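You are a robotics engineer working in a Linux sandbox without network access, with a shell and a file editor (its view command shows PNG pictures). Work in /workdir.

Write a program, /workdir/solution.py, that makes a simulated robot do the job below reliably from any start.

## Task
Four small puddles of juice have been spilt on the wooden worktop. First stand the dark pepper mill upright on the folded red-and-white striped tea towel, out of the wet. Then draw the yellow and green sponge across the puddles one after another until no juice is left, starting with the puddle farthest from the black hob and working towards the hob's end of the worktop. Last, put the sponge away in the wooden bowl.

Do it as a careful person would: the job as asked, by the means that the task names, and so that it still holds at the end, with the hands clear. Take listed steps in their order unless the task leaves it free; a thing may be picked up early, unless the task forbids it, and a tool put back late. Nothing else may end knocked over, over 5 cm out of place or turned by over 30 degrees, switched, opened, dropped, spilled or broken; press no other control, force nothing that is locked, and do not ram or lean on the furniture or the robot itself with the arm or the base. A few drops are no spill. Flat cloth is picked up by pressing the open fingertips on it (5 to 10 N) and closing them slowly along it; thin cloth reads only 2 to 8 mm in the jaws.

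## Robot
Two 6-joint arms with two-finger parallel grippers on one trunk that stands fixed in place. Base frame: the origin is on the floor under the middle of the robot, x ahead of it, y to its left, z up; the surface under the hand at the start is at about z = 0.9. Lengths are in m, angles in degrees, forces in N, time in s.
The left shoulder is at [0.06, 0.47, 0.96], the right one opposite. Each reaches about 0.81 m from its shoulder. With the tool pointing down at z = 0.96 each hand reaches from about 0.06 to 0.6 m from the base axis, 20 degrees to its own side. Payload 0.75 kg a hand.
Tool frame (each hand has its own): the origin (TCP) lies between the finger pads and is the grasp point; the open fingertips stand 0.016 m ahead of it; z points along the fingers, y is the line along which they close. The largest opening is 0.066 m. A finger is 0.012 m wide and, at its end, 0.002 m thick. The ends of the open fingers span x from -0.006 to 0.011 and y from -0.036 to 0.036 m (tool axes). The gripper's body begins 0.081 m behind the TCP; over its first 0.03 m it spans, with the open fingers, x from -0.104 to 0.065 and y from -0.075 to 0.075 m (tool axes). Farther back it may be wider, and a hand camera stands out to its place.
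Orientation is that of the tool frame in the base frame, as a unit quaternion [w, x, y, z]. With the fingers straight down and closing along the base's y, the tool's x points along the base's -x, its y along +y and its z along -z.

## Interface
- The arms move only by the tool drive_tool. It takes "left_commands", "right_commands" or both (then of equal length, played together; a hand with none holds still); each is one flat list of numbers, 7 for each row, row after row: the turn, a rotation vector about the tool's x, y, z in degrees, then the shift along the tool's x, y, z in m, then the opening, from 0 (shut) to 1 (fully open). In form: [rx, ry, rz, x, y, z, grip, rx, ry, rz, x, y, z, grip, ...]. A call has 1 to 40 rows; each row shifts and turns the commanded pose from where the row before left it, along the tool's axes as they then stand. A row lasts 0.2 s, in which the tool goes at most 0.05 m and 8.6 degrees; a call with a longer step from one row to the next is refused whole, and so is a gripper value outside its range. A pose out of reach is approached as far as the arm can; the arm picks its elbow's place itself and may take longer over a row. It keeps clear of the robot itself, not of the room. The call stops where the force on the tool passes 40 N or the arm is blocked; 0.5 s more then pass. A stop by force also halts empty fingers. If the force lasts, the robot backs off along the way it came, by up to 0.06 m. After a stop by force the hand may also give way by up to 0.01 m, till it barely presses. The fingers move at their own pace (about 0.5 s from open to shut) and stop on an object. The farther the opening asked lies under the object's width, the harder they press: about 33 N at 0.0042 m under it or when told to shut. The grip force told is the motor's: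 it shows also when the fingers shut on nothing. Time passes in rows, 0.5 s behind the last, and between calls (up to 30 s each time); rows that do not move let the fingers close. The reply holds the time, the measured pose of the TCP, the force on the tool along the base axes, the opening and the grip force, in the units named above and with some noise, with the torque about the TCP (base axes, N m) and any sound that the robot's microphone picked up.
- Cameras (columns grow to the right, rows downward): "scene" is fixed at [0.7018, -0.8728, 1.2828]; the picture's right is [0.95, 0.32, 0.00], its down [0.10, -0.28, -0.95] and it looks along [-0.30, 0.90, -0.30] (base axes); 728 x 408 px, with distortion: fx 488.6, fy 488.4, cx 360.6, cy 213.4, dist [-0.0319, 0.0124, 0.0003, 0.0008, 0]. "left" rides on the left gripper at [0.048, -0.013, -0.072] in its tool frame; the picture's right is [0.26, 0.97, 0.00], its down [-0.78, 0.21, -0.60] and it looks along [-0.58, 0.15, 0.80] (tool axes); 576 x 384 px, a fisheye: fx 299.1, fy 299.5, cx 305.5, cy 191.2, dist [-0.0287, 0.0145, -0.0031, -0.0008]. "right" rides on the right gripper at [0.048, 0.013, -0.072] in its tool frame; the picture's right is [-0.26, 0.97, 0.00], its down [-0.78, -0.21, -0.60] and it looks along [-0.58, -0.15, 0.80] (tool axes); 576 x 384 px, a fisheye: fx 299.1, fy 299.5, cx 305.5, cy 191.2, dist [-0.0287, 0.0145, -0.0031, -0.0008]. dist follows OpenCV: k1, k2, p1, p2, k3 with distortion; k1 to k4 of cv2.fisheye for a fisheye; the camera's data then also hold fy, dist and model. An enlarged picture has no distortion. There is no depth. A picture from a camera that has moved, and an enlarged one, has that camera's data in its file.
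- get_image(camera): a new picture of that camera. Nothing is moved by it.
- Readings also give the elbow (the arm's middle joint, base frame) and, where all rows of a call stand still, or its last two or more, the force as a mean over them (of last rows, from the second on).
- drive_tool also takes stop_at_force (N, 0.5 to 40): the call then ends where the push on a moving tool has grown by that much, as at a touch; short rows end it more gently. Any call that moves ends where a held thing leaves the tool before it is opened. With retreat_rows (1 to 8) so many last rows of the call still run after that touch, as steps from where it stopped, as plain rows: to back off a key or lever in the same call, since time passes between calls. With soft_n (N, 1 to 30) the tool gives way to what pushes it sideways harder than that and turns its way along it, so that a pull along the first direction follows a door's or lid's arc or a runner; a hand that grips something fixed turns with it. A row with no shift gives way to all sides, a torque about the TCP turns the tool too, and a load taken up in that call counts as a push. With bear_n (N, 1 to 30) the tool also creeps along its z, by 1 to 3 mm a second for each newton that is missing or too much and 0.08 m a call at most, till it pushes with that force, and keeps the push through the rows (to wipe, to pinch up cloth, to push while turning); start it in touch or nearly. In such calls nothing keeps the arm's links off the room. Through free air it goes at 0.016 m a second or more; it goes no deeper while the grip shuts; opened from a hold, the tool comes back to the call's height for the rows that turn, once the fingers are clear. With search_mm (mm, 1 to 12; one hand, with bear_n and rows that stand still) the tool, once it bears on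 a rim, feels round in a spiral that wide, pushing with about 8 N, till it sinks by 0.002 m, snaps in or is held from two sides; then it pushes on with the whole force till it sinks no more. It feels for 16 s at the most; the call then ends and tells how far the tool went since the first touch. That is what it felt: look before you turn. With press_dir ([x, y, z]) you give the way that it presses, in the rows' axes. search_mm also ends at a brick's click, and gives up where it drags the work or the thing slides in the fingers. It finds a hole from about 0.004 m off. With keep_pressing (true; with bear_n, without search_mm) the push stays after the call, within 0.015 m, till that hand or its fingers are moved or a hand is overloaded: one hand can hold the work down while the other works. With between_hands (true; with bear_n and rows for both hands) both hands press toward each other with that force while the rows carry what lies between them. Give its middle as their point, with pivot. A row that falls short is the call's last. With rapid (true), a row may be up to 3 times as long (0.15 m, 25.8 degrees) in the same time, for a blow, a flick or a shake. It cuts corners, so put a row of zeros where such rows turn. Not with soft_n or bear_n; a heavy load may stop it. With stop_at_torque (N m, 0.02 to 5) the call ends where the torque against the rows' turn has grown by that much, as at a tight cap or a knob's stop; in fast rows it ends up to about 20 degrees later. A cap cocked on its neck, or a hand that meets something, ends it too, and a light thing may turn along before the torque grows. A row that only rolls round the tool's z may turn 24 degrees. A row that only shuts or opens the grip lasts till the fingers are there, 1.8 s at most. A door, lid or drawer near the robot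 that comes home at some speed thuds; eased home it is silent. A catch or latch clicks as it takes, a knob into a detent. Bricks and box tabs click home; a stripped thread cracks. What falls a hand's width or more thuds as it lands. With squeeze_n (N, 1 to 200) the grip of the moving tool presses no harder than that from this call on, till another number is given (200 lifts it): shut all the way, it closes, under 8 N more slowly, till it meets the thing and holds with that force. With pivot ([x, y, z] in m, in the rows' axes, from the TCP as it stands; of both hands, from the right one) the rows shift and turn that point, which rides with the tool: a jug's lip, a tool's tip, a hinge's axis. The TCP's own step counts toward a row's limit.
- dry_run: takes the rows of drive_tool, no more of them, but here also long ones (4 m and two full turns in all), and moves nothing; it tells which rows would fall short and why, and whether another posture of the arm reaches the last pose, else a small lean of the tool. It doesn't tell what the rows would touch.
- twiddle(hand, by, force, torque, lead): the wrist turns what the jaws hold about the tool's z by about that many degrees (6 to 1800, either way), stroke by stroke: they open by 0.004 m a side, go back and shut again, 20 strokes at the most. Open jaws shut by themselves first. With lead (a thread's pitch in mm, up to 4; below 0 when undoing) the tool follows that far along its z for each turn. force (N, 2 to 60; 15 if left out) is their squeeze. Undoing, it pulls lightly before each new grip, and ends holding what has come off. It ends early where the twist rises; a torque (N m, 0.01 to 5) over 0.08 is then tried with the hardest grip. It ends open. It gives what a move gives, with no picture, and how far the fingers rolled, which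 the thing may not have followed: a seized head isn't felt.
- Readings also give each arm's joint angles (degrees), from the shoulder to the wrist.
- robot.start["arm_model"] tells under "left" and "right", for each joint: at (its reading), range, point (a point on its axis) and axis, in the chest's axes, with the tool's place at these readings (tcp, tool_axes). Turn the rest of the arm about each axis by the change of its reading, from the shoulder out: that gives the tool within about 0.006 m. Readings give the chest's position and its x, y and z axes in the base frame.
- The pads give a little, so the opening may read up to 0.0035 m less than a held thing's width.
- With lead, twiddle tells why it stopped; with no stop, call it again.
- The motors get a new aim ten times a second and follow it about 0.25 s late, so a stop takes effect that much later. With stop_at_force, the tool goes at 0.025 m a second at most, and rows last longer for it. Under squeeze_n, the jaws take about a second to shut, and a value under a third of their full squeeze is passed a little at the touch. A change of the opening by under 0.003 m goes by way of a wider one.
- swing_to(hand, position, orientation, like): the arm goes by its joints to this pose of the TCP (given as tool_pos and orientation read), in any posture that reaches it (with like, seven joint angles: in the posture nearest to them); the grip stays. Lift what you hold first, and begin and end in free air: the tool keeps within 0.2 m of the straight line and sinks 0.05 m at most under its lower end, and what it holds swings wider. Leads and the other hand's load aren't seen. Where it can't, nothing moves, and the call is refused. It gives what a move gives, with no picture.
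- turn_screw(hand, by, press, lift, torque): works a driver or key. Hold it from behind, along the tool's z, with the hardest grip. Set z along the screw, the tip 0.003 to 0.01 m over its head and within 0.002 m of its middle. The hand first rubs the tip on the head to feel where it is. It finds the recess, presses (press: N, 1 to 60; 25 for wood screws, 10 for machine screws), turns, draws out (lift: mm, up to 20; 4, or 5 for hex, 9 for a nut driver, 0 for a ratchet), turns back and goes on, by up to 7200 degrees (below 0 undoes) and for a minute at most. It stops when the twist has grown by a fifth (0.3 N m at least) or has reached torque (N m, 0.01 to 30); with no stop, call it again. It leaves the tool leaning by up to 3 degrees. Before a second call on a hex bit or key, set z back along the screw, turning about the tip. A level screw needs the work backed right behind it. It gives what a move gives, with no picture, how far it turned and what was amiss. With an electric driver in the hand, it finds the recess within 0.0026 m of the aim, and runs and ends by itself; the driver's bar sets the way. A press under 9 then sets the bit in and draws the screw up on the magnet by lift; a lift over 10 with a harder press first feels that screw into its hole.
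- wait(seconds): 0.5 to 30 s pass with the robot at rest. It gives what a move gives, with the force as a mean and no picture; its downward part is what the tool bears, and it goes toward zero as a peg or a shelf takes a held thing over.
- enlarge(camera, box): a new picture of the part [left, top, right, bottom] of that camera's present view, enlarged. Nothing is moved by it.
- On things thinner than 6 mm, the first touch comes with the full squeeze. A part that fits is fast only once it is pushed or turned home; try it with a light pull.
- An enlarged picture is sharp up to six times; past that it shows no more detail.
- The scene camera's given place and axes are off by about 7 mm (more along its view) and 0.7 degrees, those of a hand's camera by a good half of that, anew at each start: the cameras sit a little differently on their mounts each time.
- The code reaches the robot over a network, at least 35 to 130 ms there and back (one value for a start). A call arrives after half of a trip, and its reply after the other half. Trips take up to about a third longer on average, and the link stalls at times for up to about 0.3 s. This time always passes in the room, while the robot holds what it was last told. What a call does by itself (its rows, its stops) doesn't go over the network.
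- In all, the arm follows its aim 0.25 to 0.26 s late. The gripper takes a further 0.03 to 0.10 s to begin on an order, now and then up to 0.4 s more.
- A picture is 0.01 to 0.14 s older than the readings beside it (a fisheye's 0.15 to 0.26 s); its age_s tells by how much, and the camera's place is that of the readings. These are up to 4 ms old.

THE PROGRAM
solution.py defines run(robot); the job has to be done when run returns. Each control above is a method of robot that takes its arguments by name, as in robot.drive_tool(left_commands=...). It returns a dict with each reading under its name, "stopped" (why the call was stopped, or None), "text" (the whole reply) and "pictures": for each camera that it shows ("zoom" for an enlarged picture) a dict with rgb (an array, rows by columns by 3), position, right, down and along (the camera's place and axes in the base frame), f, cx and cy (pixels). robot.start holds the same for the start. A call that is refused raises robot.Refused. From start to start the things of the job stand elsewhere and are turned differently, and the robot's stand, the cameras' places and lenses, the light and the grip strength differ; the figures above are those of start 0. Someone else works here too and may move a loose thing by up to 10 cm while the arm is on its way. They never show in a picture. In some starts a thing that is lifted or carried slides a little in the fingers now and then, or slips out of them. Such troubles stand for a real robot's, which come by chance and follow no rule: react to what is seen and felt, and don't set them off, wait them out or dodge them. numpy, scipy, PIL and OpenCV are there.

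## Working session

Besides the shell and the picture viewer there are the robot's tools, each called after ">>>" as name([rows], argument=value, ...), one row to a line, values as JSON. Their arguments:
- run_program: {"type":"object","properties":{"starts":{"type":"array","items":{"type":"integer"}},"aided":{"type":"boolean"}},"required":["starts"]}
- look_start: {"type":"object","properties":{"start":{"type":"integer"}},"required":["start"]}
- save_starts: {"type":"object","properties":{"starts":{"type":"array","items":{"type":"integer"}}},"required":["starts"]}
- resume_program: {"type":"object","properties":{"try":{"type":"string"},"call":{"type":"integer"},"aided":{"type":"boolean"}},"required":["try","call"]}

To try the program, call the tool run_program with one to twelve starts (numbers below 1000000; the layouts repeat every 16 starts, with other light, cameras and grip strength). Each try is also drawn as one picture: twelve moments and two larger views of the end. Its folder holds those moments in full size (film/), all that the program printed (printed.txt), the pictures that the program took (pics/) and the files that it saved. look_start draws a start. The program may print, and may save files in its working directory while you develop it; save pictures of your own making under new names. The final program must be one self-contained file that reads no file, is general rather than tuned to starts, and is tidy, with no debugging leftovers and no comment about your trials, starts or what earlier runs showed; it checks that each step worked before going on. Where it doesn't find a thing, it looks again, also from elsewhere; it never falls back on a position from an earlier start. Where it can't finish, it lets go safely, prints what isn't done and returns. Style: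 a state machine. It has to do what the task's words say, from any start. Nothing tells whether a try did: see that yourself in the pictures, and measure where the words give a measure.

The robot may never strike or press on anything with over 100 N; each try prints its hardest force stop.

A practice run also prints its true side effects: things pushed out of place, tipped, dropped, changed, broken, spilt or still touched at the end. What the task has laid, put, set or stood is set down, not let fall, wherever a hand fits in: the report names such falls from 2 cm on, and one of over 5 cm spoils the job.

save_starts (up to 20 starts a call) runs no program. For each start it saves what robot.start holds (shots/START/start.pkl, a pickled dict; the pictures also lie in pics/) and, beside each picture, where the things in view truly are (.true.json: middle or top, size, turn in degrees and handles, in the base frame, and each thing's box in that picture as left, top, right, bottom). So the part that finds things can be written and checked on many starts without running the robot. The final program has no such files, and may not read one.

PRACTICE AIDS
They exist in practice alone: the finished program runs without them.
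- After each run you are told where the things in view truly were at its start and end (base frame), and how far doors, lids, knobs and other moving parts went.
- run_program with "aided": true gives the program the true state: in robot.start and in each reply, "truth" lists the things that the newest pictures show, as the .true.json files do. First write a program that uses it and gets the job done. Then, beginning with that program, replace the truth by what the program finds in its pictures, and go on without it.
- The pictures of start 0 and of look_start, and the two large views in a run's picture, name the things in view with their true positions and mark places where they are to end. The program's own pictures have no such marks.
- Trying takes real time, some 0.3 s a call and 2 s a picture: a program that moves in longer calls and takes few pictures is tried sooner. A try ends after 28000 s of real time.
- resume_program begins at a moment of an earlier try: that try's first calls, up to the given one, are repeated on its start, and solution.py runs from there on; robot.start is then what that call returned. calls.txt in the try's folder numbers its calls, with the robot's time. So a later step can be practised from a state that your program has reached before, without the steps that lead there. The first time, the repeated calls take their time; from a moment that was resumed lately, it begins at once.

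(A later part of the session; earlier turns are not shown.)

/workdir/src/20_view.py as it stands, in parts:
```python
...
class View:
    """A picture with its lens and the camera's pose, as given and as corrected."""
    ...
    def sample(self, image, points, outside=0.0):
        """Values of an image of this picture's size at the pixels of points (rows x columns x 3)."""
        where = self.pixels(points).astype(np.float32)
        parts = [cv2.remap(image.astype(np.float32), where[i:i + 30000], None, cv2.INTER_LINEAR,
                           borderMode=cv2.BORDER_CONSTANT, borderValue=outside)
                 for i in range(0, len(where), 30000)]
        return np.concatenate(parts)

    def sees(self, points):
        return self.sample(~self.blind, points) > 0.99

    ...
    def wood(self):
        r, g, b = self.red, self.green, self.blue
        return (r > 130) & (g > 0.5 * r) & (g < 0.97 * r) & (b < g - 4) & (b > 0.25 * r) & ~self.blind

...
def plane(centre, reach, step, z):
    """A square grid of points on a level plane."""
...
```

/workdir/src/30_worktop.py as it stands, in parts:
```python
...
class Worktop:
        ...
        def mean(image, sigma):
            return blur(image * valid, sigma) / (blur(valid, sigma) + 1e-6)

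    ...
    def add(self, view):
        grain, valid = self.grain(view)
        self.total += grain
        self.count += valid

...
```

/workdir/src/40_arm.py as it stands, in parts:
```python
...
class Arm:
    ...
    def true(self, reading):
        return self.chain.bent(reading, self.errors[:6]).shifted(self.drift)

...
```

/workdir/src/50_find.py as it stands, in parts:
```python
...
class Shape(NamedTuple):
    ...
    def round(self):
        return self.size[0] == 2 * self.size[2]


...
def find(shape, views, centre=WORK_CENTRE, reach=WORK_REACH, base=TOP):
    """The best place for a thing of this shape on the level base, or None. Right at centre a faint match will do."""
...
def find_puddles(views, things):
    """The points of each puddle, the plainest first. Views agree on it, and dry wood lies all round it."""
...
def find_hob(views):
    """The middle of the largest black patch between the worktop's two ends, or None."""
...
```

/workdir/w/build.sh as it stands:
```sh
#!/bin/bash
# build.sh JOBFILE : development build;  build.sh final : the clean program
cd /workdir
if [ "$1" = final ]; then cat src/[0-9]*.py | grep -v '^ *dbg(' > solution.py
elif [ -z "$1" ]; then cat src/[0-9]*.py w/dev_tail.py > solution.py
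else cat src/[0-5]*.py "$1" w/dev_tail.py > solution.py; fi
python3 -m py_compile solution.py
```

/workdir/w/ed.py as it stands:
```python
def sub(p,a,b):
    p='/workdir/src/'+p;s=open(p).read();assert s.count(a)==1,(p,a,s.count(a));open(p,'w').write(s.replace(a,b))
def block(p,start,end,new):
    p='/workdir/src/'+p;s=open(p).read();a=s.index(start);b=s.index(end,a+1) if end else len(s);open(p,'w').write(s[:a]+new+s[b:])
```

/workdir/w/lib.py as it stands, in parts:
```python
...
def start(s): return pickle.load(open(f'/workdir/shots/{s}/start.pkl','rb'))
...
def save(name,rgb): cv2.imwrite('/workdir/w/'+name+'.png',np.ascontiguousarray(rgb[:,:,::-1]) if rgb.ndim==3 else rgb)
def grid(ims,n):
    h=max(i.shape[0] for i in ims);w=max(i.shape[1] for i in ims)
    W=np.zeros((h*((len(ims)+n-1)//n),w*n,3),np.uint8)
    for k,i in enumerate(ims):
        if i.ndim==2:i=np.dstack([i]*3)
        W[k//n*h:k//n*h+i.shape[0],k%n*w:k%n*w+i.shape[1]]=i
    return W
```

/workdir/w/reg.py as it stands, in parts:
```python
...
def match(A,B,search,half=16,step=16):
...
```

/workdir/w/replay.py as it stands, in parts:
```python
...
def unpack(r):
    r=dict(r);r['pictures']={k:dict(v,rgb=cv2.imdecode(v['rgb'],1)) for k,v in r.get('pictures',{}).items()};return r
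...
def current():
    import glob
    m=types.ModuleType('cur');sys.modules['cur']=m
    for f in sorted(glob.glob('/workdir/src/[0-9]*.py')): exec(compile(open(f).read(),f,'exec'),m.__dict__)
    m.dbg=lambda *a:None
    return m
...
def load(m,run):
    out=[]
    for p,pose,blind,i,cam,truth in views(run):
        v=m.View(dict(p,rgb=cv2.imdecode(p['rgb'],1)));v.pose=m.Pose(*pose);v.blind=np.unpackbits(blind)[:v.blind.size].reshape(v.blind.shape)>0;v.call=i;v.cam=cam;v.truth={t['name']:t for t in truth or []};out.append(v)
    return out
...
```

View /workdir/w/a.png

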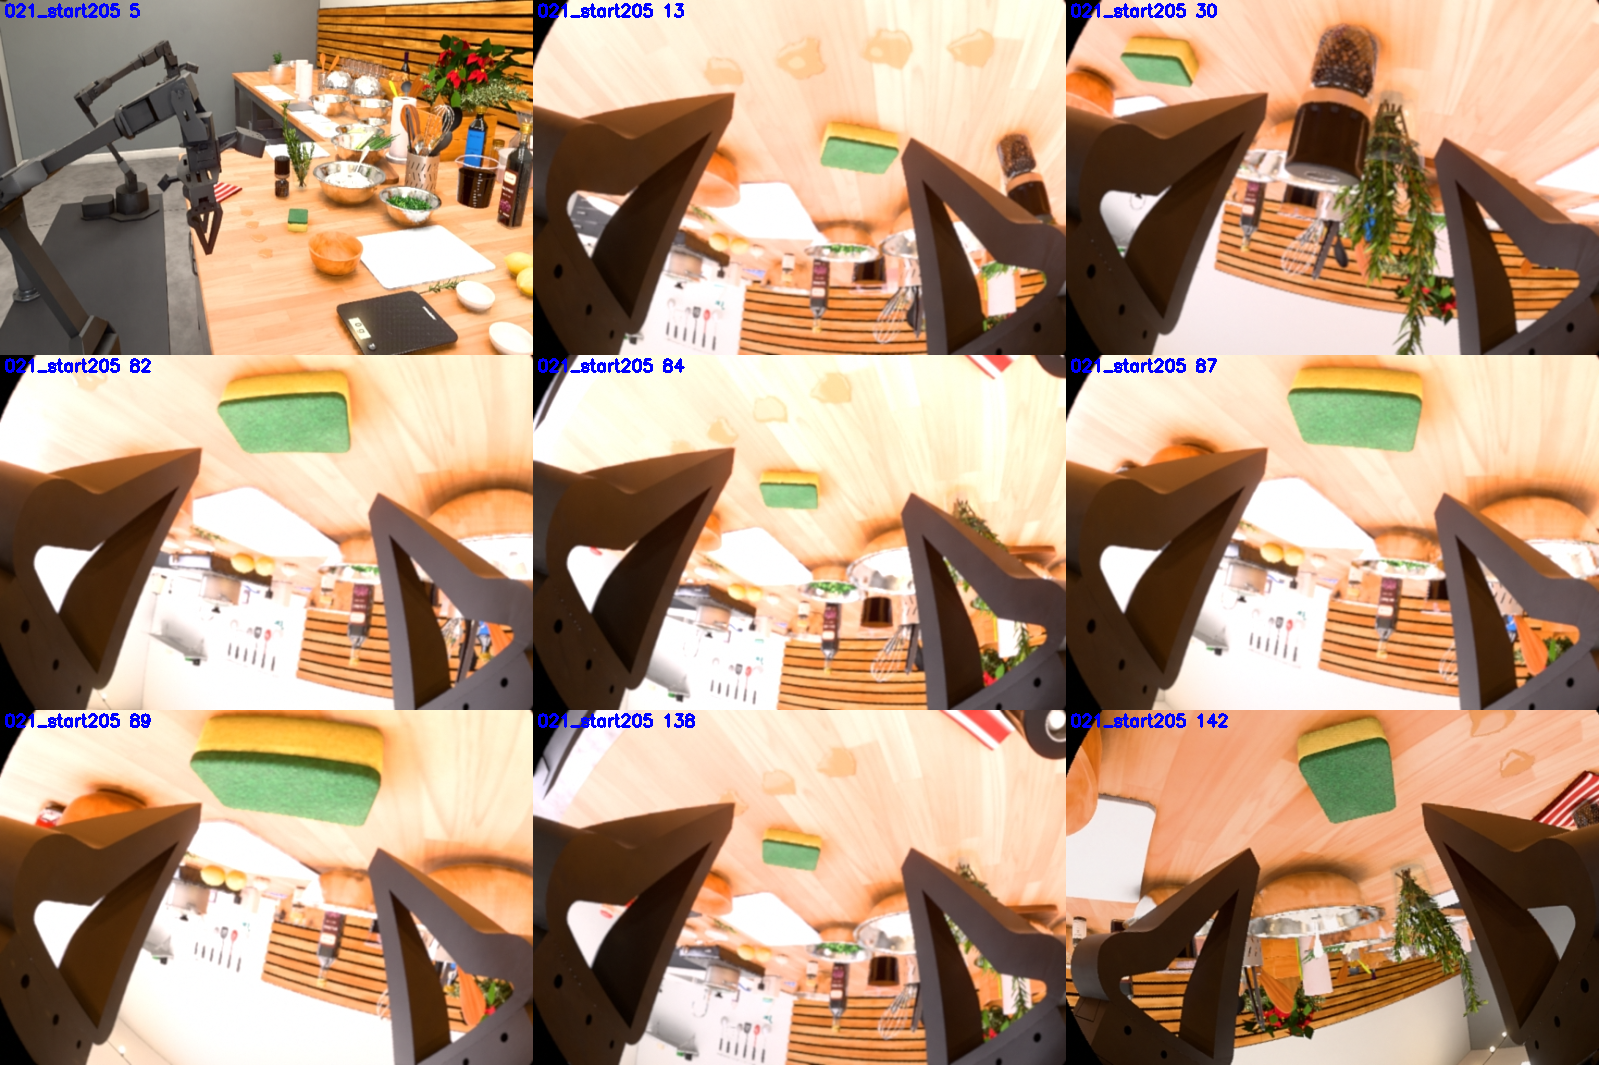

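>>> save_starts(starts=[1000,1001,1002,1003,1004,1005,1006,1007,1008,1009,1010,1011,1012,1013,1014,1015,1016,1017,1018,1019])

```text
shots/1000: start.pkl, pics/000_scene.true.json, pics/000_right.true.json, pics/000_left.true.json
shots/1001: start.pkl, pics/000_scene.true.json, pics/000_right.true.json, pics/000_left.true.json
shots/1002: start.pkl, pics/000_scene.true.json, pics/000_right.true.json, pics/000_left.true.json
shots/1003: start.pkl, pics/000_scene.true.json, pics/000_right.true.json, pics/000_left.true.json
shots/1004: start.pkl, pics/000_scene.true.json, pics/000_right.true.json, pics/000_left.true.json
shots/1005: start.pkl, pics/000_scene.true.json, pics/000_right.true.json, pics/000_left.true.json
shots/1006: start.pkl, pics/000_scene.true.json, pics/000_right.true.json, pics/000_left.true.json
shots/1007: start.pkl, pics/000_scene.true.json, pics/000_right.true.json, pics/000_left.true.json
shots/1008: start.pkl, pics/000_scene.true.json, pics/000_right.true.json, pics/000_left.true.json
shots/1009: start.pkl, pics/000_scene.true.json, pics/000_right.true.json, pics/000_left.true.json
shots/1010: start.pkl, pics/000_scene.true.json, pics/000_right.true.json, pics/000_left.true.json
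shots/1011: start.pkl, pics/000_scene.true.json, pics/000_right.true.json, pics/000_left.true.json
shots/1012: start.pkl, pics/000_scene.true.json, pics/000_right.true.json, pics/000_left.true.json
shots/1013: start.pkl, pics/000_scene.true.json, pics/000_right.true.json, pics/000_left.true.json
shots/1014: start.pkl, pics/000_scene.true.json, pics/000_right.true.json, pics/000_left.true.json
shots/1015: start.pkl, pics/000_scene.true.json, pics/000_right.true.json, pics/000_left.true.json
shots/1016: start.pkl, pics/000_scene.true.json, pics/000_right.true.json, pics/000_left.true.json
shots/1017: start.pkl, pics/000_scene.true.json, pics/000_right.true.json, pics/000_left.true.json
shots/1018: start.pkl, pics/000_scene.true.json, pics/000_right.true.json, pics/000_left.true.json
shots/1019: start.pkl, pics/000_scene.true.json, pics/000_right.true.json, pics/000_left.true.json
```

>>> save_starts(starts=[1020,1021,1022,1023,1024,1025,1026,1027,1028,1029,1030,1031,1032,1033,1034,1035,1036,1037,1038,1039])

```text
shots/1020: start.pkl, pics/000_scene.true.json, pics/000_right.true.json, pics/000_left.true.json
shots/1021: start.pkl, pics/000_scene.true.json, pics/000_right.true.json, pics/000_left.true.json
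shots/1022: start.pkl, pics/000_scene.true.json, pics/000_right.true.json, pics/000_left.true.json
shots/1023: start.pkl, pics/000_scene.true.json, pics/000_right.true.json, pics/000_left.true.json
shots/1024: start.pkl, pics/000_scene.true.json, pics/000_right.true.json, pics/000_left.true.json
shots/1025: start.pkl, pics/000_scene.true.json, pics/000_right.true.json, pics/000_left.true.json
shots/1026: start.pkl, pics/000_scene.true.json, pics/000_right.true.json, pics/000_left.true.json
shots/1027: start.pkl, pics/000_scene.true.json, pics/000_right.true.json, pics/000_left.true.json
shots/1028: start.pkl, pics/000_scene.true.json, pics/000_right.true.json, pics/000_left.true.json
shots/1029: start.pkl, pics/000_scene.true.json, pics/000_right.true.json, pics/000_left.true.json
shots/1030: start.pkl, pics/000_scene.true.json, pics/000_right.true.json, pics/000_left.true.json
shots/1031: start.pkl, pics/000_scene.true.json, pics/000_right.true.json, pics/000_left.true.json
shots/1032: start.pkl, pics/000_scene.true.json, pics/000_right.true.json, pics/000_left.true.json
shots/1033: start.pkl, pics/000_scene.true.json, pics/000_right.true.json, pics/000_left.true.json
shots/1034: start.pkl, pics/000_scene.true.json, pics/000_right.true.json, pics/000_left.true.json
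shots/1035: start.pkl, pics/000_scene.true.json, pics/000_right.true.json, pics/000_left.true.json
shots/1036: start.pkl, pics/000_scene.true.json, pics/000_right.true.json, pics/000_left.true.json
shots/1037: start.pkl, pics/000_scene.true.json, pics/000_right.true.json, pics/000_left.true.json
shots/1038: start.pkl, pics/000_scene.true.json, pics/000_right.true.json, pics/000_left.true.json
shots/1039: start.pkl, pics/000_scene.true.json, pics/000_right.true.json, pics/000_left.true.json
```

>>> save_starts(starts=[1040,1041,1042,1043,1044,1045,1046,1047,1048,1049,1050,1051,1052,1053,1054,1055,1056,1057,1058,1059])

```text
shots/1040: start.pkl, pics/000_scene.true.json, pics/000_right.true.json, pics/000_left.true.json
shots/1041: start.pkl, pics/000_scene.true.json, pics/000_right.true.json, pics/000_left.true.json
shots/1042: start.pkl, pics/000_scene.true.json, pics/000_right.true.json, pics/000_left.true.json
shots/1043: start.pkl, pics/000_scene.true.json, pics/000_right.true.json, pics/000_left.true.json
shots/1044: start.pkl, pics/000_scene.true.json, pics/000_right.true.json, pics/000_left.true.json
shots/1045: start.pkl, pics/000_scene.true.json, pics/000_right.true.json, pics/000_left.true.json
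shots/1046: start.pkl, pics/000_scene.true.json, pics/000_right.true.json, pics/000_left.true.json
shots/1047: start.pkl, pics/000_scene.true.json, pics/000_right.true.json, pics/000_left.true.json
shots/1048: start.pkl, pics/000_scene.true.json, pics/000_right.true.json, pics/000_left.true.json
shots/1049: start.pkl, pics/000_scene.true.json, pics/000_right.true.json, pics/000_left.true.json
shots/1050: start.pkl, pics/000_scene.true.json, pics/000_right.true.json, pics/000_left.true.json
shots/1051: start.pkl, pics/000_scene.true.json, pics/000_right.true.json, pics/000_left.true.json
shots/1052: start.pkl, pics/000_scene.true.json, pics/000_right.true.json, pics/000_left.true.json
shots/1053: start.pkl, pics/000_scene.true.json, pics/000_right.true.json, pics/000_left.true.json
shots/1054: start.pkl, pics/000_scene.true.json, pics/000_right.true.json, pics/000_left.true.json
shots/1055: start.pkl, pics/000_scene.true.json, pics/000_right.true.json, pics/000_left.true.json
shots/1056: start.pkl, pics/000_scene.true.json, pics/000_right.true.json, pics/000_left.true.json
shots/1057: start.pkl, pics/000_scene.true.json, pics/000_right.true.json, pics/000_left.true.json
shots/1058: start.pkl, pics/000_scene.true.json, pics/000_right.true.json, pics/000_left.true.json
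shots/1059: start.pkl, pics/000_scene.true.json, pics/000_right.true.json, pics/000_left.true.json
```

```bash
cd /workdir/w; cat > t_exp.py <<'E'
import replay,pickle,glob,numpy as np,cv2,os
m=replay.current();rows=[]
def stat(p):
    v=m.View(p);g=m.plane((0.55,0),(0.25,0.6),0.01,0.9);ok=v.sees(g)
    c=v.sample(v.rgb,g)[ok];c=c[(c[:,0]>90)&(c[:,0]>c[:,2]+10)];return np.median(c,0).astype(int)
for d in sorted(glob.glob('../shots/*')):
    if not os.path.exists(d+'/start.pkl'): continue
    s=pickle.load(open(d+'/start.pkl','rb'))
    for c in ('left','right','scene'): rows.append((*stat(s['pictures'][c]),d[9:],c))
D=pickle.load(open('../runs/021_start205/log.pkl','rb'));s=replay.unpack(D['start'])
for c in ('left','right','scene'): rows.append((*stat(s['pictures'][c]),'205',c))
rows.sort(key=lambda r:r[1]);print(len(rows))
for r in rows[:10]+rows[len(rows)//2:len(rows)//2+2]+rows[-22:]: print(*r,end=' | ')
print()
for k in (lambda r:r[1]/r[0],lambda r:r[2]/r[1]):
    rows.sort(key=k)
    for r in rows[:5]+rows[-4:]: print(*r,round(k(r),2),end=' | ')
    print()
E
python3 t_exp.py
```

```text
231
159 116 88 1012 right | 188 129 90 1012 scene | 182 132 94 4 scene | 201 138 96 1013 scene | 207 141 106 1023 right | 224 145 95 12 scene | 222 146 96 1056 scene | 208 147 116 1008 right | 208 147 102 7 scene | 218 149 99 1004 scene | 247 180 139 1010 scene | 240 180 142 1023 scene | 253 205 181 1024 left | 254 205 172 1034 left | 251 206 180 1008 left | 254 206 174 1047 left | 254 207 173 1013 left | 254 209 181 1020 left | 254 210 182 1012 left | 250 210 189 4 left | 254 210 184 205 left | 254 211 185 1037 left | 254 211 182 1050 left | 254 211 183 7 left | 254 212 169 1007 right | 254 212 181 1028 left | 254 213 189 1 left | 254 213 185 2 left | 254 214 180 1018 left | 254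 215 157 6 left | 254 217 192 10 left | 254 217 188 1046 left | 254 245 205 1059 left | 254 253 205 1017 left | 
224 145 95 12 scene 0.65 | 222 146 96 1056 scene 0.66 | 234 154 99 1034 scene 0.66 | 227 150 102 1059 scene 0.66 | 254 169 120 1024 scene 0.67 | 254 217 188 1046 left 0.85 | 212 189 175 1005 left 0.89 | 254 245 205 1059 left 0.96 | 254 253 205 1017 left 1.0 | 
250 167 107 1037 scene 0.64 | 234 154 99 1034 scene 0.64 | 252 175 113 1029 scene 0.65 | 253 181 118 11 scene 0.65 | 224 145 95 12 scene 0.66 | 254 217 192 10 left 0.88 | 254 213 189 1 left 0.89 | 250 210 189 4 left 0.9 | 212 189 175 1005 left 0.93 | 
```

```bash
cd /workdir/w; cat > t_exp2.py <<'E'
import replay,pickle,glob,numpy as np,cv2,os
m=replay.current()
def stat(p):
    v=m.View(p);g=m.plane((0.5,0),(0.2,0.5),0.01,0.9);ok=v.sees(g)
    c=v.sample(v.rgb,g)[ok];c=c[(c[:,0]>90)&(c[:,0]>c[:,2]+10)];return np.median(c,0).astype(int) if len(c)>100 else None
for run in sorted(glob.glob('../runs/01[3-9]_*')+glob.glob('../runs/02*')):
    if not os.path.exists(run+'/log.pkl'): continue
    D=pickle.load(open(run+'/log.pkl','rb'));res={'left':[],'right':[],'scene':[]}
    for i,(name,k,r) in enumerate(D['log']):
        if name=='get_image':
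            s=stat(replay.unpack(r)['pictures'][k['camera']])
            if s is not None: res[k['camera']].append(s)
    print(run[8:],*[f"{c[0]} {np.percentile(np.array(v)[:,1],[0,50,100]).astype(int)}" for c,v in res.items() if v])
    if '205' in run: print([int(s[1]) for s in res['left']])
E
python3 t_exp2.py
```

```text
013_start13 l [165 185 194] r [ 66 171 191] s [176 176 178]
013_start14 l [124 166 187] r [137 174 185] s [167 168 169]
013_start3 l [168 179 197] r [ 82 160 194] s [174 175 175]
014_start13 l [179 185 193] r [136 163 190] s [177 177 177]
014_start14 l [155 161 186] r [154 169 182] s [167 167 167]
015_start15 l [173 189 230] r [151 153 158] s [174 174 174]
015_start2 l [164 179 207] r [108 193 218] s [180 182 183]
015_start6 l [169 191 219] r [186 204 210] s [161 161 161]
015_start8 l [174 188 198] r [ 68 152 171] s [165 165 167]
016_start10 l [174 184 207] r [105 166 202] s [173 174 176]
016_start11 l [161 177 199] r [103 156 173] s [183 184 188]
016_start22 l [124 183 207] r [112 178 197] s [173 175 179]
016_start47 l [159 177 196] r [102 178 210] s [185 189 190]
017_start10 l [177 193 206] r [113 177 202] s [174 174 174]
017_start11 l [171 179 199] r [112 155 180] s [183 183 183]
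017_start47 l [172 178 188] r [160 179 210] s [185 185 185]
018_start100 l [152 170 181] r [116 157 171] s [157 158 158]
018_start101 l [151 171 190] r [104 174 194] s [166 167 169]
018_start102 l [152 200 232] r [130 172 197] s [156 157 159]
018_start103 l [156 186 211] r [145 169 199] s [168 169 171]
018_start104 l [136 144 158] r [130 172 199] s [174 175 175]
018_start105 l [163 170 184] r [154 169 178] s [182 183 183]
018_start106 l [160 178 201] r [113 186 213] s [173 174 175]
018_start107 l [165 183 211] r [134 160 186] s [171 172 175]
019_start116 l [154 167 185] r [151 169 184] s [170 171 173]
019_start118 l [166 189 206] r [142 171 183] s [167 168 170]
019_start120 l [160 173 181] r [154 171 191] s [152 156 156]
019_start121 l [151 161 178] r [135 171 187] s [161 162 164]
020_start120 l [159 173 191] r [109 155 173] s [151 152 155]
021_start200 l [146 165 186] r [103 169 188] s [176 177 180]
021_start201 l [152 175 192] r [151 178 195] s [167 167 169]
021_start202 l [166 181 194] r [115 162 175] s [155 156 158]
021_start203 l [168 182 201] r [111 158 169] s [170 171 174]
021_start204 l [159 172 190] r [109 164 178] s [158 159 162]
021_start205 l [203 222 243] r [171 180 193] s [195 202 204]
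[216, 221, 223, 223, 219, 206, 219, 217, 225, 214, 207, 216, 209, 229, 226, 215, 213, 209, 223, 211, 218, 229, 243, 227, 231, 217, 233, 239, 235, 215, 203, 223, 225, 230, 229, 212, 225, 229, 211, 238, 227, 219, 229, 222, 206, 227, 214, 236, 221, 227, 213]
021_start206 l [154 175 192] r [140 191 217] s [209 210 213]
021_start207 l [160 177 202] r [136 159 171] s [174 176 177]
```

```bash
cd /workdir/w; cat > t_exp3.py <<'E'
import replay,pickle,glob,numpy as np,cv2,os,re
m=replay.current();R=[]
for run in sorted(glob.glob('../runs/01[3-9]_*')+glob.glob('../runs/02*')):
    if not os.path.exists(run+'/log.pkl'): continue
    t=open(run+'/notes.txt').read();q=re.search(r'find sponge \d+ \[ *(\S+) +(\S+)',t)
    if not q: continue
    sp=np.array([float(q[1]),float(q[2]),0.932])
    D=pickle.load(open(run+'/log.pkl','rb'))
    for i,(name,k,r) in enumerate(D['log'][:27]):
        if name=='get_image':
            v=m.View(replay.unpack(r)['pictures'][k['camera']]);w=v.wood()
            if w.sum()<500: continue
            c=v.sample(np.dstack([v.red,v.green,v.blue]),m.plane(sp,0.04,0.003,0.932)).reshape(-1,3);c=c[(c[:,1]>c[:,0]+15)]
            if len(c)<250: continue
            R.append((*[np.median(x[w]) for x in (v.red,v.green,v.blue)],*np.median(c,0)))
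R=np.array(R);R=R[np.argsort(R[:,1])];print(len(R))
for part in np.array_split(R[:-8],10)+[x[None] for x in R[-8:]]:
    tone=np.log(part[:,4]/part[:,1])-np.log(part[:,3]/part[:,0])
    print(part.mean(0).round().astype(int),'tone',tone.min().round(2),tone.mean().round(2),'g-r',(part[:,4]-part[:,3]).min().round(),(part[:,4]-part[:,3]).mean().round())
E
python3 t_exp3.py
```

```text
164
[214 156 122  75 117  76] tone 0.63 0.76 g-r 37.0 42.0
[227 162 125  78 122  79] tone 0.73 0.79 g-r 42.0 44.0
[233 168 129  81 126  82] tone 0.68 0.77 g-r 41.0 45.0
[238 172 132  83 129  84] tone 0.7 0.77 g-r 39.0 46.0
[241 175 138  90 135  88] tone 0.59 0.73 g-r 40.0 45.0
[251 178 136  89 135  87] tone 0.72 0.77 g-r 44.0 47.0
[249 181 140  91 138  90] tone 0.64 0.74 g-r 39.0 48.0
[251 185 143  94 142  92] tone 0.6 0.72 g-r 43.0 48.0
[255 191 148  96 146  96] tone 0.67 0.71 g-r 46.0 50.0
[254 198 157 105 157 104] tone 0.58 0.66 g-r 48.0 52.0
[255 205 159 109 151  96] tone 0.55 0.55 g-r 42.0 42.0
[255 206 161 103 160 108] tone 0.66 0.66 g-r 57.0 57.0
[255 208 163 105 162 108] tone 0.64 0.64 g-r 57.0 57.0
[256 209 165 107 164 111] tone 0.63 0.63 g-r 57.0 57.0
[255 211 167 101 162 110] tone 0.67 0.67 g-r 61.0 61.0
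[254 213 170 115 167 109] tone 0.55 0.55 g-r 52.0 52.0
[256 220 192 140 190 132] tone 0.45 0.45 g-r 50.0 50.0
[256 222 192 153 201 140] tone 0.41 0.41 g-r 48.0 48.0
```

```bash
cd /workdir/w; python3 -c "
import cv2,numpy as np
from lib import *
save('a',grid([cv2.resize(cv2.imread(f'../shots/{s}/pics/000_{c}.png')[...,::-1],(400,267)) for s in (1017,1059,1012,1005) for c in ('left','right','scene')]+[],3))"; grep -n "enlarge" ../runs/021_start205/calls.txt | head -3
```

```text
162:162 404.2 s enlarge
172:172 424.2 s enlarge
182:182 443.7 s enlarge
```

View /workdir/w/a.png

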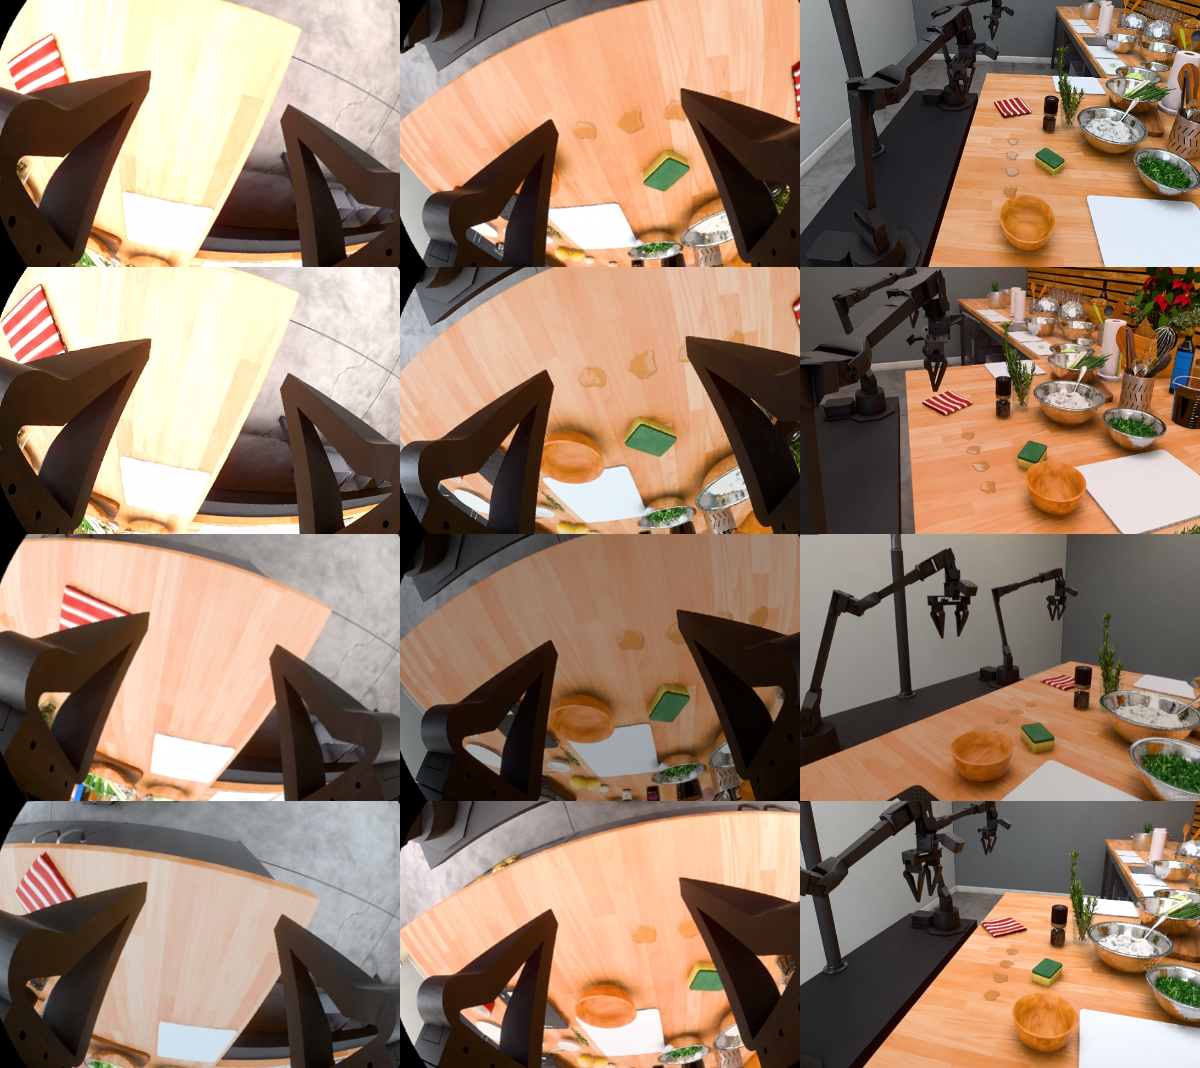

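```bash
cd /workdir/w; cat > t_z.py <<'E'
import replay,pickle,glob,numpy as np,cv2,os,re,sys
from lib import save,grid
m=replay.current();ims=[]
for run in sys.argv[1:]:
    D=pickle.load(open(f'../runs/{run}/log.pkl','rb'));n=0
    for i,(name,k,r) in enumerate(D['log']):
        if name=='enlarge':
            v=m.View(replay.unpack(r)['pictures']['zoom']);w=v.wood();med=[int(np.median(x[w])) for x in (v.red,v.green,v.blue)]
            if med[1]<200 or n>=2: continue
            n+=1
            T=np.dstack(v.tones)
            row=[v.rgb]+[np.repeat(np.clip(128+(T@np.array(wt))*600,0,255).astype(np.uint8)[...,None],3,2) for wt in ((-1,.3,-.13),(-.8,1.8,-1),(0,0,-.5))]
            row=[cv2.resize(x,(400,267)) for x in row];cv2.putText(row[0],f'{run} {i+1} {med}',(3,16),0,0.5,(0,0,255),2);ims+=row
save('a',grid(ims,4))
E
python3 t_z.py 021_start205 021_start206 018_start102
```

```text
(no output)
```

View /workdir/w/a.png

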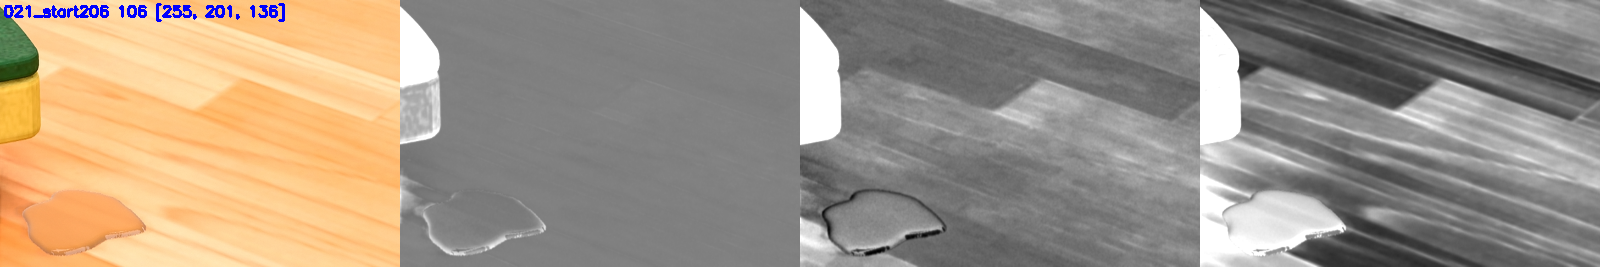

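```bash
cd /workdir/w; cat > /tmp/p.py <<'E'
from ed import *
block('20_view.py','    def wood(self)','def blur','''    def wood(self):
        r, g, b = self.red, self.green, self.blue
        return (r > 110) & (g > 0.5 * r) & ((g < 0.97 * r) | (r > 250)) & (b < g - 4) & (b > 0.25 * r) & ~self.blind

    @cached_property
    def tones(self):
        """Log of red, green and blue over those of the wood, which takes out light and colour cast."""
        wood = self.wood()
        if wood.sum() < 500:
            wood = ~self.blind
        paleness = 1 + max(np.median(self.blue[wood]) - 148, 0) / 60    # over-exposure washes the colours out
        return [paleness * np.log(channel / np.median(channel[wood])) for channel in (self.red, self.green, self.blue)]


''')
E
PYTHONPATH=. python3 /tmp/p.py; cat > t_205.py <<'E'
import replay,numpy as np
m=replay.current();m.dbg=lambda *a:print(*a)
V=replay.load(m,'021_start205');S=[v for v in V if v.call<=27]
T=[m.find(s,S) for s in (m.MILL,m.TOWEL,m.SPONGE,m.BOWL)]
m.find_puddles([v for v in S if v.cam!='scene'],T);m.find_hob([v for v in S if v.cam!='scene'])
for v in V:
    if v.call in (30,32): m.find(m.MILL,[v],T[0].p,0.16)
    if v.call in (82,84,87,89,95,128,136,142): m.find(m.SPONGE,[v],T[2].p,0.16)
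    if not v.fisheye and v.cam=='left': print(v.call,[int(np.median(x[v.wood()])) for x in (v.red,v.green,v.blue)])
P=[v for v in V if 226<=v.call<=229];m.find(m.MILL,P,np.array([.38,.37,.917]),.16,.917);m.find(m.TOWEL,P,T[1].p,.16)
E
python3 t_205.py; grep puddles ../runs/021_start205/notes.txt; ./build.sh
```

```text
find pepper mill 11 [0.6315 0.2705 0.9   ] 0 0.69
find tea towel 11 [0.3797 0.3664 0.9   ] 40 0.47
find sponge 11 [0.6125 0.0334 0.9   ] 68 0.85
find bowl 11 [ 0.6254 -0.226   0.9   ] 0 0.78
puddles [(np.float64(0.89), [0.469, -0.008], 1868), (np.float64(0.88), [0.467, 0.081], 1644), (np.float64(0.9), [0.467, 0.17], 1584), (np.float64(0.89), [0.466, -0.099], 1472)]
black [([1.26, -0.76], 563), ([0.68, -0.48], 69)]
find pepper mill 1 [0.6301 0.2702 0.9   ] 0 0.62
find pepper mill 1 [0.6278 0.2707 0.9   ] 0 0.83
find sponge 1 [0.6128 0.0349 0.9   ] 68 0.92
find sponge 1 [0.6145 0.0334 0.9   ] 65 0.52
find sponge 1 [0.6127 0.0347 0.9   ] 68 0.94
find sponge 1 [0.6118 0.0352 0.9   ] 69 0.82
find sponge 1 [0.613  0.0347 0.9   ] 68 0.92
find sponge 1 [0.6123 0.035  0.9   ] 68 0.73
find sponge 1 [0.589  0.0331 0.9   ] 56 0.93
find sponge 1 [0.5876 0.0312 0.9   ] 56 0.91
162 [255, 175, 122]
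172 [255, 174, 120]
182 [255, 169, 110]
192 [255, 185, 126]
find pepper mill 3 [0.3784 0.3701 0.917 ] 0 0.73
find tea towel 3 [0.3785 0.3671 0.9   ] 40 0.41
[27] puddles [(np.float64(0.91), [0.469, -0.008], 1848), (np.float64(0.91), [0.467, 0.081], 1596), (np.float64(0.9), [0.467, 0.17], 1580), (np.float64(0.91), [0.466, -0.098], 1376)]
```

>>> run_program(starts=[1017,1059,1012,1005], aided=true)

```text
start 1017: the program ran to its end; ended at 377 s after 194 calls; force stops 0; side effects: none; picture: runs/025_start1017/film.png
truly, at the start (base frame, m): pepper mill middle [0.582, 0.122, 0.937], turned -40.0 degrees; folded tea towel middle [0.409, 0.296, 0.908], turned 23.0 degrees; sponge middle [0.563, -0.11, 0.916]; wooden bowl middle [0.471, -0.399, 0.931], turned -3.0 degrees; head of the pepper mill middle [0.582, 0.122, 1.004], turned to 0.0 degrees (shut 0.0, open 360.0)
truly, at the end (base frame, m): pepper mill middle [0.415, 0.293, 0.954], turned -34.0 degrees; folded tea towel middle [0.409, 0.296, 0.908], turned 23.0 degrees; sponge middle [0.467, -0.401, 0.938]; wooden bowl middle [0.471, -0.399, 0.931], turned -3.0 degrees; head of the pepper mill middle [0.415, 0.293, 1.021], turned to -0.0 degrees (shut 0.0, open 360.0); kitchen scale tare button middle [0.534, -0.675, 0.919], slid to -0.0 (shut 0.0, open 0.002)
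truly, parts that move: head of the pepper mill turns from 0 (shut) to 360 (open) degrees: 0 at the start, 0 to 0 on the way, -0 at the end; kitchen scale tare button slides from 0 (shut) to 2 (open) mm: -0 at the start, -0 to -0 on the way, -0 at the end; right double base unit door turns from 0 (shut) to 108 (open) degrees: 0 at the start, 0 to 0 on the way, 0 at the end
Done.

start 1059: the program ran to its end; ended at 353 s after 191 calls; force stops 0; side effects: none; picture: runs/025_start1059/film.png
truly, at the start (base frame, m): pepper mill middle [0.582, 0.122, 0.937], turned -40.0 degrees; folded tea towel middle [0.386, 0.285, 0.908], turned -151.0 degrees; sponge middle [0.581, -0.177, 0.916]; wooden bowl middle [0.566, -0.352, 0.931], turned -98.0 degrees; head of the pepper mill middle [0.582, 0.122, 1.004], turned to 0.0 degrees (shut 0.0, open 360.0)
truly, at the end (base frame, m): pepper mill middle [0.391, 0.28, 0.954], turned -37.0 degrees; folded tea towel middle [0.386, 0.285, 0.908], turned -151.0 degrees; sponge middle [0.567, -0.356, 0.937]; wooden bowl middle [0.566, -0.352, 0.931], turned -98.0 degrees; head of the pepper mill middle [0.391, 0.28, 1.021], turned to 0.0 degrees (shut 0.0, open 360.0); kitchen scale tare button middle [0.534, -0.675, 0.919], slid to -0.0 (shut 0.0, open 0.002)
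truly, parts that move: head of the pepper mill turns from 0 (shut) to 360 (open) degrees: 0 at the start, 0 to 0 on the way, 0 at the end; kitchen scale tare button slides from 0 (shut) to 2 (open) mm: -0 at the start, -0 to -0 on the way, -0 at the end; right double base unit door turns from 0 (shut) to 108 (open) degrees: 0 at the start, 0 to 0 on the way, 0 at the end
Done.

start 1012: the program ran to its end; ended at 372 s after 199 calls; force stops 0; side effects: none; picture: runs/025_start1012/film.png
truly, at the start (base frame, m): pepper mill middle [0.582, 0.272, 0.937], turned -40.0 degrees; folded tea towel middle [0.395, 0.482, 0.908], turned 166.0 degrees; sponge middle [0.596, -0.048, 0.916]; wooden bowl middle [0.572, -0.246, 0.931], turned -86.0 degrees
truly, at the end (base frame, m): pepper mill middle [0.385, 0.483, 0.954], turned -17.0 degrees; folded tea towel middle [0.395, 0.482, 0.908], turned 166.0 degrees; sponge middle [0.564, -0.252, 0.941]; wooden bowl middle [0.572, -0.246, 0.931], turned -86.0 degrees; head of the pepper mill middle [0.385, 0.483, 1.021], turned to 0.0 degrees (shut 0.0, open 360.0); top of the pepper mill middle [0.385, 0.483, 0.989], turned -17.0 degrees; kitchen scale tare button middle [0.534, -0.525, 0.919], slid to -0.0 (shut 0.0, open 0.002); ramekin middle [0.57, -0.66, 0.923], turned -90.0 degrees
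truly, parts that move: head of the pepper mill turns from 0 (shut) to 360 (open) degrees: 0 at the start, 0 to 0 on the way, 0 at the end; kitchen scale tare button slides from 0 (shut) to 2 (open) mm: -0 at the start, -0 to -0 on the way, -0 at the end; right double base unit door turns from 0 (shut) to 108 (open) degrees: 0 at the start, 0 to 0 on the way, 0 at the end
Done.

start 1005: the program ran to its end; ended at 370 s after 200 calls; force stops 0; side effects: none; picture: runs/025_start1005/film.png
truly, at the start (base frame, m): pepper mill middle [0.632, 0.272, 0.937], turned -40.0 degrees; folded tea towel middle [0.385, 0.37, 0.908], turned -49.0 degrees; sponge middle [0.617, 0.036, 0.916]; wooden bowl middle [0.635, -0.222, 0.931], turned -81.0 degrees
truly, at the end (base frame, m): pepper mill middle [0.396, 0.362, 0.954], turned -36.0 degrees; folded tea towel middle [0.385, 0.37, 0.908], turned -49.0 degrees; sponge middle [0.633, -0.224, 0.937]; wooden bowl middle [0.635, -0.222, 0.931], turned -81.0 degrees; head of the pepper mill middle [0.396, 0.362, 1.021], turned to -0.9 degrees (shut 0.0, open 360.0); kitchen scale tare button middle [0.584, -0.525, 0.919], slid to -0.0 (shut 0.0, open 0.002)
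truly, parts that move: kitchen scale tare button slides from 0 (shut) to 2 (open) mm: -0 at the start, -0 to -0 on the way, -0 at the end; head of the pepper mill turns from 0 (shut) to 360 (open) degrees: 0 at the start, -0.9 to 0 on the way, -0.9 at the end; right double base unit door turns from 0 (shut) to 108 (open) degrees: 0 at the start, 0 to 0 on the way, 0 at the end
Done.
```

```bash
cd /workdir; w/brief.sh 022
```

```text
#### 022*: w/brief.sh: line 3: /workdir/runs/022*/printed.txt: No such file or directory
Traceback (most recent call last):
  File "<stdin>", line 3, in <module>
FileNotFoundError: [Errno 2] No such file or directory: '/workdir/runs/022*/notes.txt'
```

```bash
cd /workdir; w/brief.sh 025; grep -h "carry_mill" -B1 -A22 runs/025_start1005/notes.txt | cut -c1-190 | grep -v band; grep -h "down" -A3 runs/025_start1005/notes.txt | cut -c1-190
```

```text
#### 025_start1005: Done.|
2:SURVEY mill.74 towel.65 s.88 bowl.85 27:A_MILL mill.63 30:GRIP_MILL mill.92 dz-1.1 took0.0565/33.0 38:CARRY_MILL SLID24/1.7 towel.63 81:PLACE_MILL 94:CHECK_MILL towel.38 mill.72 97:A_SP plan1.077l s.93 100:SHOVE_SP s.94 s.91 110:A_SP plan0.487r s.85 113:GRIP_SP s.85 dz0.42 took0.0475/5.2 W[0,0] W[0,0] W[0,0] W[0,0] 172:STOW_SP bowl.82 bowl.78 ov0.950 190:CHECK_SP bowl.59 green7524 195:INSPECT towel.47 mill.76 199:FINISH cpu160.0
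#### 025_start1012: Done.|
2:SURVEY mill.77 towel.53 s.94 bowl.87 27:A_MILL mill.68 30:GRIP_MILL mill.88 dz-0.4 took0.0559/33.0 37:CARRY_MILL towel.58 80:PLACE_MILL 93:CHECK_MILL towel.35 mill.69 96:A_SP plan1.94r s.97 99:SHOVE_SP s.99 sq1.0 109:A_SP plan0.338r s.97 111:GRIP_SP s.96 dz-2.0 took0.0494/5.5 W[0,0] W[0,0] W[0,0] W[0,None] 172:STOW_SP bowl.81 bowl.91 ov0.941 190:CHECK_SP bowl.54 green8092 194:INSPECT towel.45 mill.69 198:FINISH cpu149.5
#### 025_start1017: Done.|
2:SURVEY mill.81 towel.67 s.96 bowl.88 27:A_MILL mill.55 30:GRIP_MILL mill.91 dz-1.9 took0.0566/28.1 40:CARRY_MILL towel.73 77:PLACE_MILL 90:CHECK_MILL towel.44 mill.71 93:A_SP plan1.557r s.97 96:SHOVE_SP s.98 s.97 106:A_SP plan0.386r s.94 108:GRIP_SP s.95 dz-0.2 took0.0466/6.6 W[0,0] W[0,0] W[0,0] W[0,None] 167:STOW_SP bowl.9 bowl.91 ov0.979 185:CHECK_SP bowl.66 green5968 189:INSPECT towel.47 mill.8 193:FINISH cpu155.7
#### 025_start1059: Done.|
2:SURVEY mill.75 towel.52 s.95 bowl.82 27:A_MILL mill.65 30:GRIP_MILL millq1.0 dz-0.7 took0.0569/31.8 38:CARRY_MILL towel.74 75:PLACE_MILL 89:CHECK_MILL towel.49 mill.72 92:A_SP plan1.239r s.99 95:SHOVE_SP s.97 s.97 105:A_SP plan0.053r s.82 107:GRIP_SP s.76 dz-1.3 took0.0494/5.4 W[0,None] W[0,None] W[0,None] W[0,None] 166:STOW_SP bowl.95 bowl.81 ov0.977 182:CHECK_SP bowl.63 green7236 186:INSPECT towel.38 mill.79 190:FINISH cpu141.8
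[38] ({'centre': [0.633, 0.273, 0.937], 'yaw': -40.0, 'tilt': 0, 'foot_top_z': [0.9, 0.974]}, array([0.628 , 0.2698, 0.962 ]), 0.0565, 33.0)
[38] == carry_mill
[40] ({'centre': [0.64, 0.271, 0.961], 'yaw': -37.0, 'tilt': 9, 'foot_top_z': [0.919, 1.004]}, array([0.6284, 0.2707, 1.007 ]), 0.0569, 33.2)
[43] ({'centre': [0.64, 0.271, 0.985], 'yaw': -37.0, 'tilt': 9, 'foot_top_z': [0.943, 1.028]}, array([0.6283, 0.2711, 1.0311]), 0.0569, 33.2)
[46] ({'centre': [0.618, 0.281, 0.984], 'yaw': -37.0, 'tilt': 9, 'foot_top_z': [0.941, 1.027]}, array([0.6068, 0.2806, 1.0299]), 0.0569, 32.8)
[49] ({'centre': [0.595, 0.289, 0.983], 'yaw': -37.0, 'tilt': 9, 'foot_top_z': [0.941, 1.026]}, array([0.5843, 0.2892, 1.0292]), 0.0569, 32.9)
[52] ({'centre': [0.573, 0.297, 0.983], 'yaw': -37.0, 'tilt': 9, 'foot_top_z': [0.94, 1.025]}, array([0.5621, 0.2969, 1.0287]), 0.0569, 33.2)
[55] ({'centre': [0.551, 0.306, 0.983], 'yaw': -36.0, 'tilt': 9, 'foot_top_z': [0.94, 1.025]}, array([0.5403, 0.3062, 1.0284]), 0.0569, 33.1)
[58] ({'centre': [0.527, 0.314, 0.982], 'yaw': -36.0, 'tilt': 9, 'foot_top_z': [0.94, 1.024]}, array([0.5167, 0.3147, 1.0282]), 0.0569, 33.6)
[61] ({'centre': [0.505, 0.322, 0.982], 'yaw': -36.0, 'tilt': 9, 'foot_top_z': [0.94, 1.025]}, array([0.4945, 0.3229, 1.028 ]), 0.0569, 32.6)
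[64] ({'centre': [0.482, 0.332, 0.983], 'yaw': -36.0, 'tilt': 9, 'foot_top_z': [0.941, 1.026]}, array([0.4713, 0.3327, 1.0292]), 0.0569, 32.7)
[67] ({'centre': [0.46, 0.34, 0.983], 'yaw': -36.0, 'tilt': 9, 'foot_top_z': [0.941, 1.026]}, array([0.4501, 0.341 , 1.029 ]), 0.0569, 32.8)
[70] ({'centre': [0.436, 0.348, 0.981], 'yaw': -36.0, 'tilt': 9, 'foot_top_z': [0.939, 1.024]}, array([0.4256, 0.3494, 1.0273]), 0.0569, 32.9)
[82] down -0.018 -0.0009
[83] down -0.015 -0.0009
[84] down -0.012 -0.0012
[85] down -0.009 -0.0011
[86] down -0.006 -0.0006
[87] down -0.003 -0.0008
[88] down -0.0 -0.0004
[89] down 0.003 0.0026
[90] down 0.006 0.0052
[91] ({'centre': [0.393, 0.363, 0.957], 'yaw': -36.0, 'tilt': 7, 'foot_top_z': [0.915, 0.998]}, array([0.384 , 0.3653, 1.0025]), 0.0568, 32.9)
[94] == check_mill
[97] find tea towel 3 [0.3802 0.3662 0.9   ] 41 0.38
```

```bash
cd /workdir/w; cat > t_moved.py <<'E'
import glob,json,re,numpy as np,os,sys
T={}
for d in glob.glob('../shots/*'):
    for f in glob.glob(d+'/pics/*.true.json'):
        j=json.load(open(f));j=j if isinstance(j,list) else j.get('things',j)
        for t in j: T.setdefault((int(d.split('/')[-1])%16,t['name']),t.get('centre'))
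N={'pepper mill':'pepper mill','tea towel':'folded tea towel','sponge':'sponge','bowl':'wooden bowl'}
n=0
for run in sorted(glob.glob('../runs/*')):
    if not os.path.exists(run+'/notes.txt'): continue
    L=int(run.split('start')[-1])%16;seen={};stop=set();n+=1
    for l in open(run+'/notes.txt'):
        if 'carry_mill' in l: stop.add('pepper mill')
        if 'shove_sponge' in l or 'grip_sponge' in l: stop.add('sponge')
        q=re.match(r'\[(\d+)\] find (.*?) \d+ \[ *(\S+) +(\S+).*\] \S+ (\S+)',l)
        if q and q[2] not in stop and float(q[5])>0.3 and (L,N[q[2]]) in T:
            d=np.hypot(*(np.array([float(q[3]),float(q[4])])-T[L,N[q[2]]][:2]))
            if d>0.016: print(run[8:],q[1],q[2],round(d,3))
print(n)
E
python3 t_moved.py
```

```text
014_start13 40 sponge 0.027
014_start13 42 sponge 0.027
014_start13 44 sponge 0.028
014_start13 60 sponge 0.035
014_start13 74 sponge 0.037
014_start13 90 sponge 0.039
014_start13 106 sponge 0.106
014_start14 92 sponge 0.025
014_start14 108 sponge 0.032
014_start14 124 sponge 0.036
014_start14 139 sponge 0.039
015_start15 65 pepper mill 0.074
015_start6 32 pepper mill 0.016
015_start6 57 pepper mill 0.016
015_start6 77 pepper mill 0.016
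017_start10 152 sponge 0.017
017_start10 156 sponge 0.016
017_start10 173 sponge 0.016
017_start11 186 sponge 0.023
017_start11 188 sponge 0.023
017_start11 190 sponge 0.024
017_start11 225 sponge 0.033
017_start11 227 sponge 0.032
017_start11 229 sponge 0.034
017_start11 253 sponge 0.038
017_start11 255 sponge 0.038
017_start11 257 sponge 0.039
017_start11 270 sponge 0.039
017_start11 272 sponge 0.039
017_start11 274 sponge 0.041
017_start11 287 sponge 0.038
017_start11 289 sponge 0.038
017_start11 291 sponge 0.04
017_start11 304 sponge 0.041
017_start11 306 sponge 0.042
017_start11 308 sponge 0.043
017_start11 321 sponge 0.038
017_start11 323 sponge 0.038
017_start11 325 sponge 0.039
017_start11 338 sponge 0.04
017_start11 340 sponge 0.04
017_start11 342 sponge 0.041
017_start11 377 sponge 0.042
017_start47 130 sponge 0.057
017_start47 132 sponge 0.092
017_start47 134 sponge 0.121
017_start47 136 sponge 0.163
017_start47 138 sponge 0.213
017_start47 140 sponge 0.261
017_start47 142 sponge 0.268
017_start47 144 sponge 0.318
017_start47 146 sponge 0.356
017_start47 148 sponge 0.386
017_start47 150 sponge 0.415
017_start47 150 sponge 0.4
017_start47 152 sponge 0.426
017_start47 154 sponge 0.455
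017_start47 156 sponge 0.478
017_start47 156 sponge 0.492
017_start47 158 sponge 0.518
017_start47 160 sponge 0.55
017_start47 162 sponge 0.579
017_start47 164 sponge 0.609
017_start47 166 sponge 0.638
017_start47 168 sponge 0.669
017_start47 170 sponge 0.698
017_start47 172 sponge 0.726
017_start47 174 sponge 0.744
017_start47 176 sponge 0.769
017_start47 178 sponge 0.796
017_start47 180 sponge 0.821
017_start47 182 sponge 0.85
017_start47 184 sponge 0.876
018_start101 27 tea towel 0.018
019_start118 27 bowl 0.017
019_start120 41 tea towel 0.095
019_start120 45 tea towel 0.188
52
```

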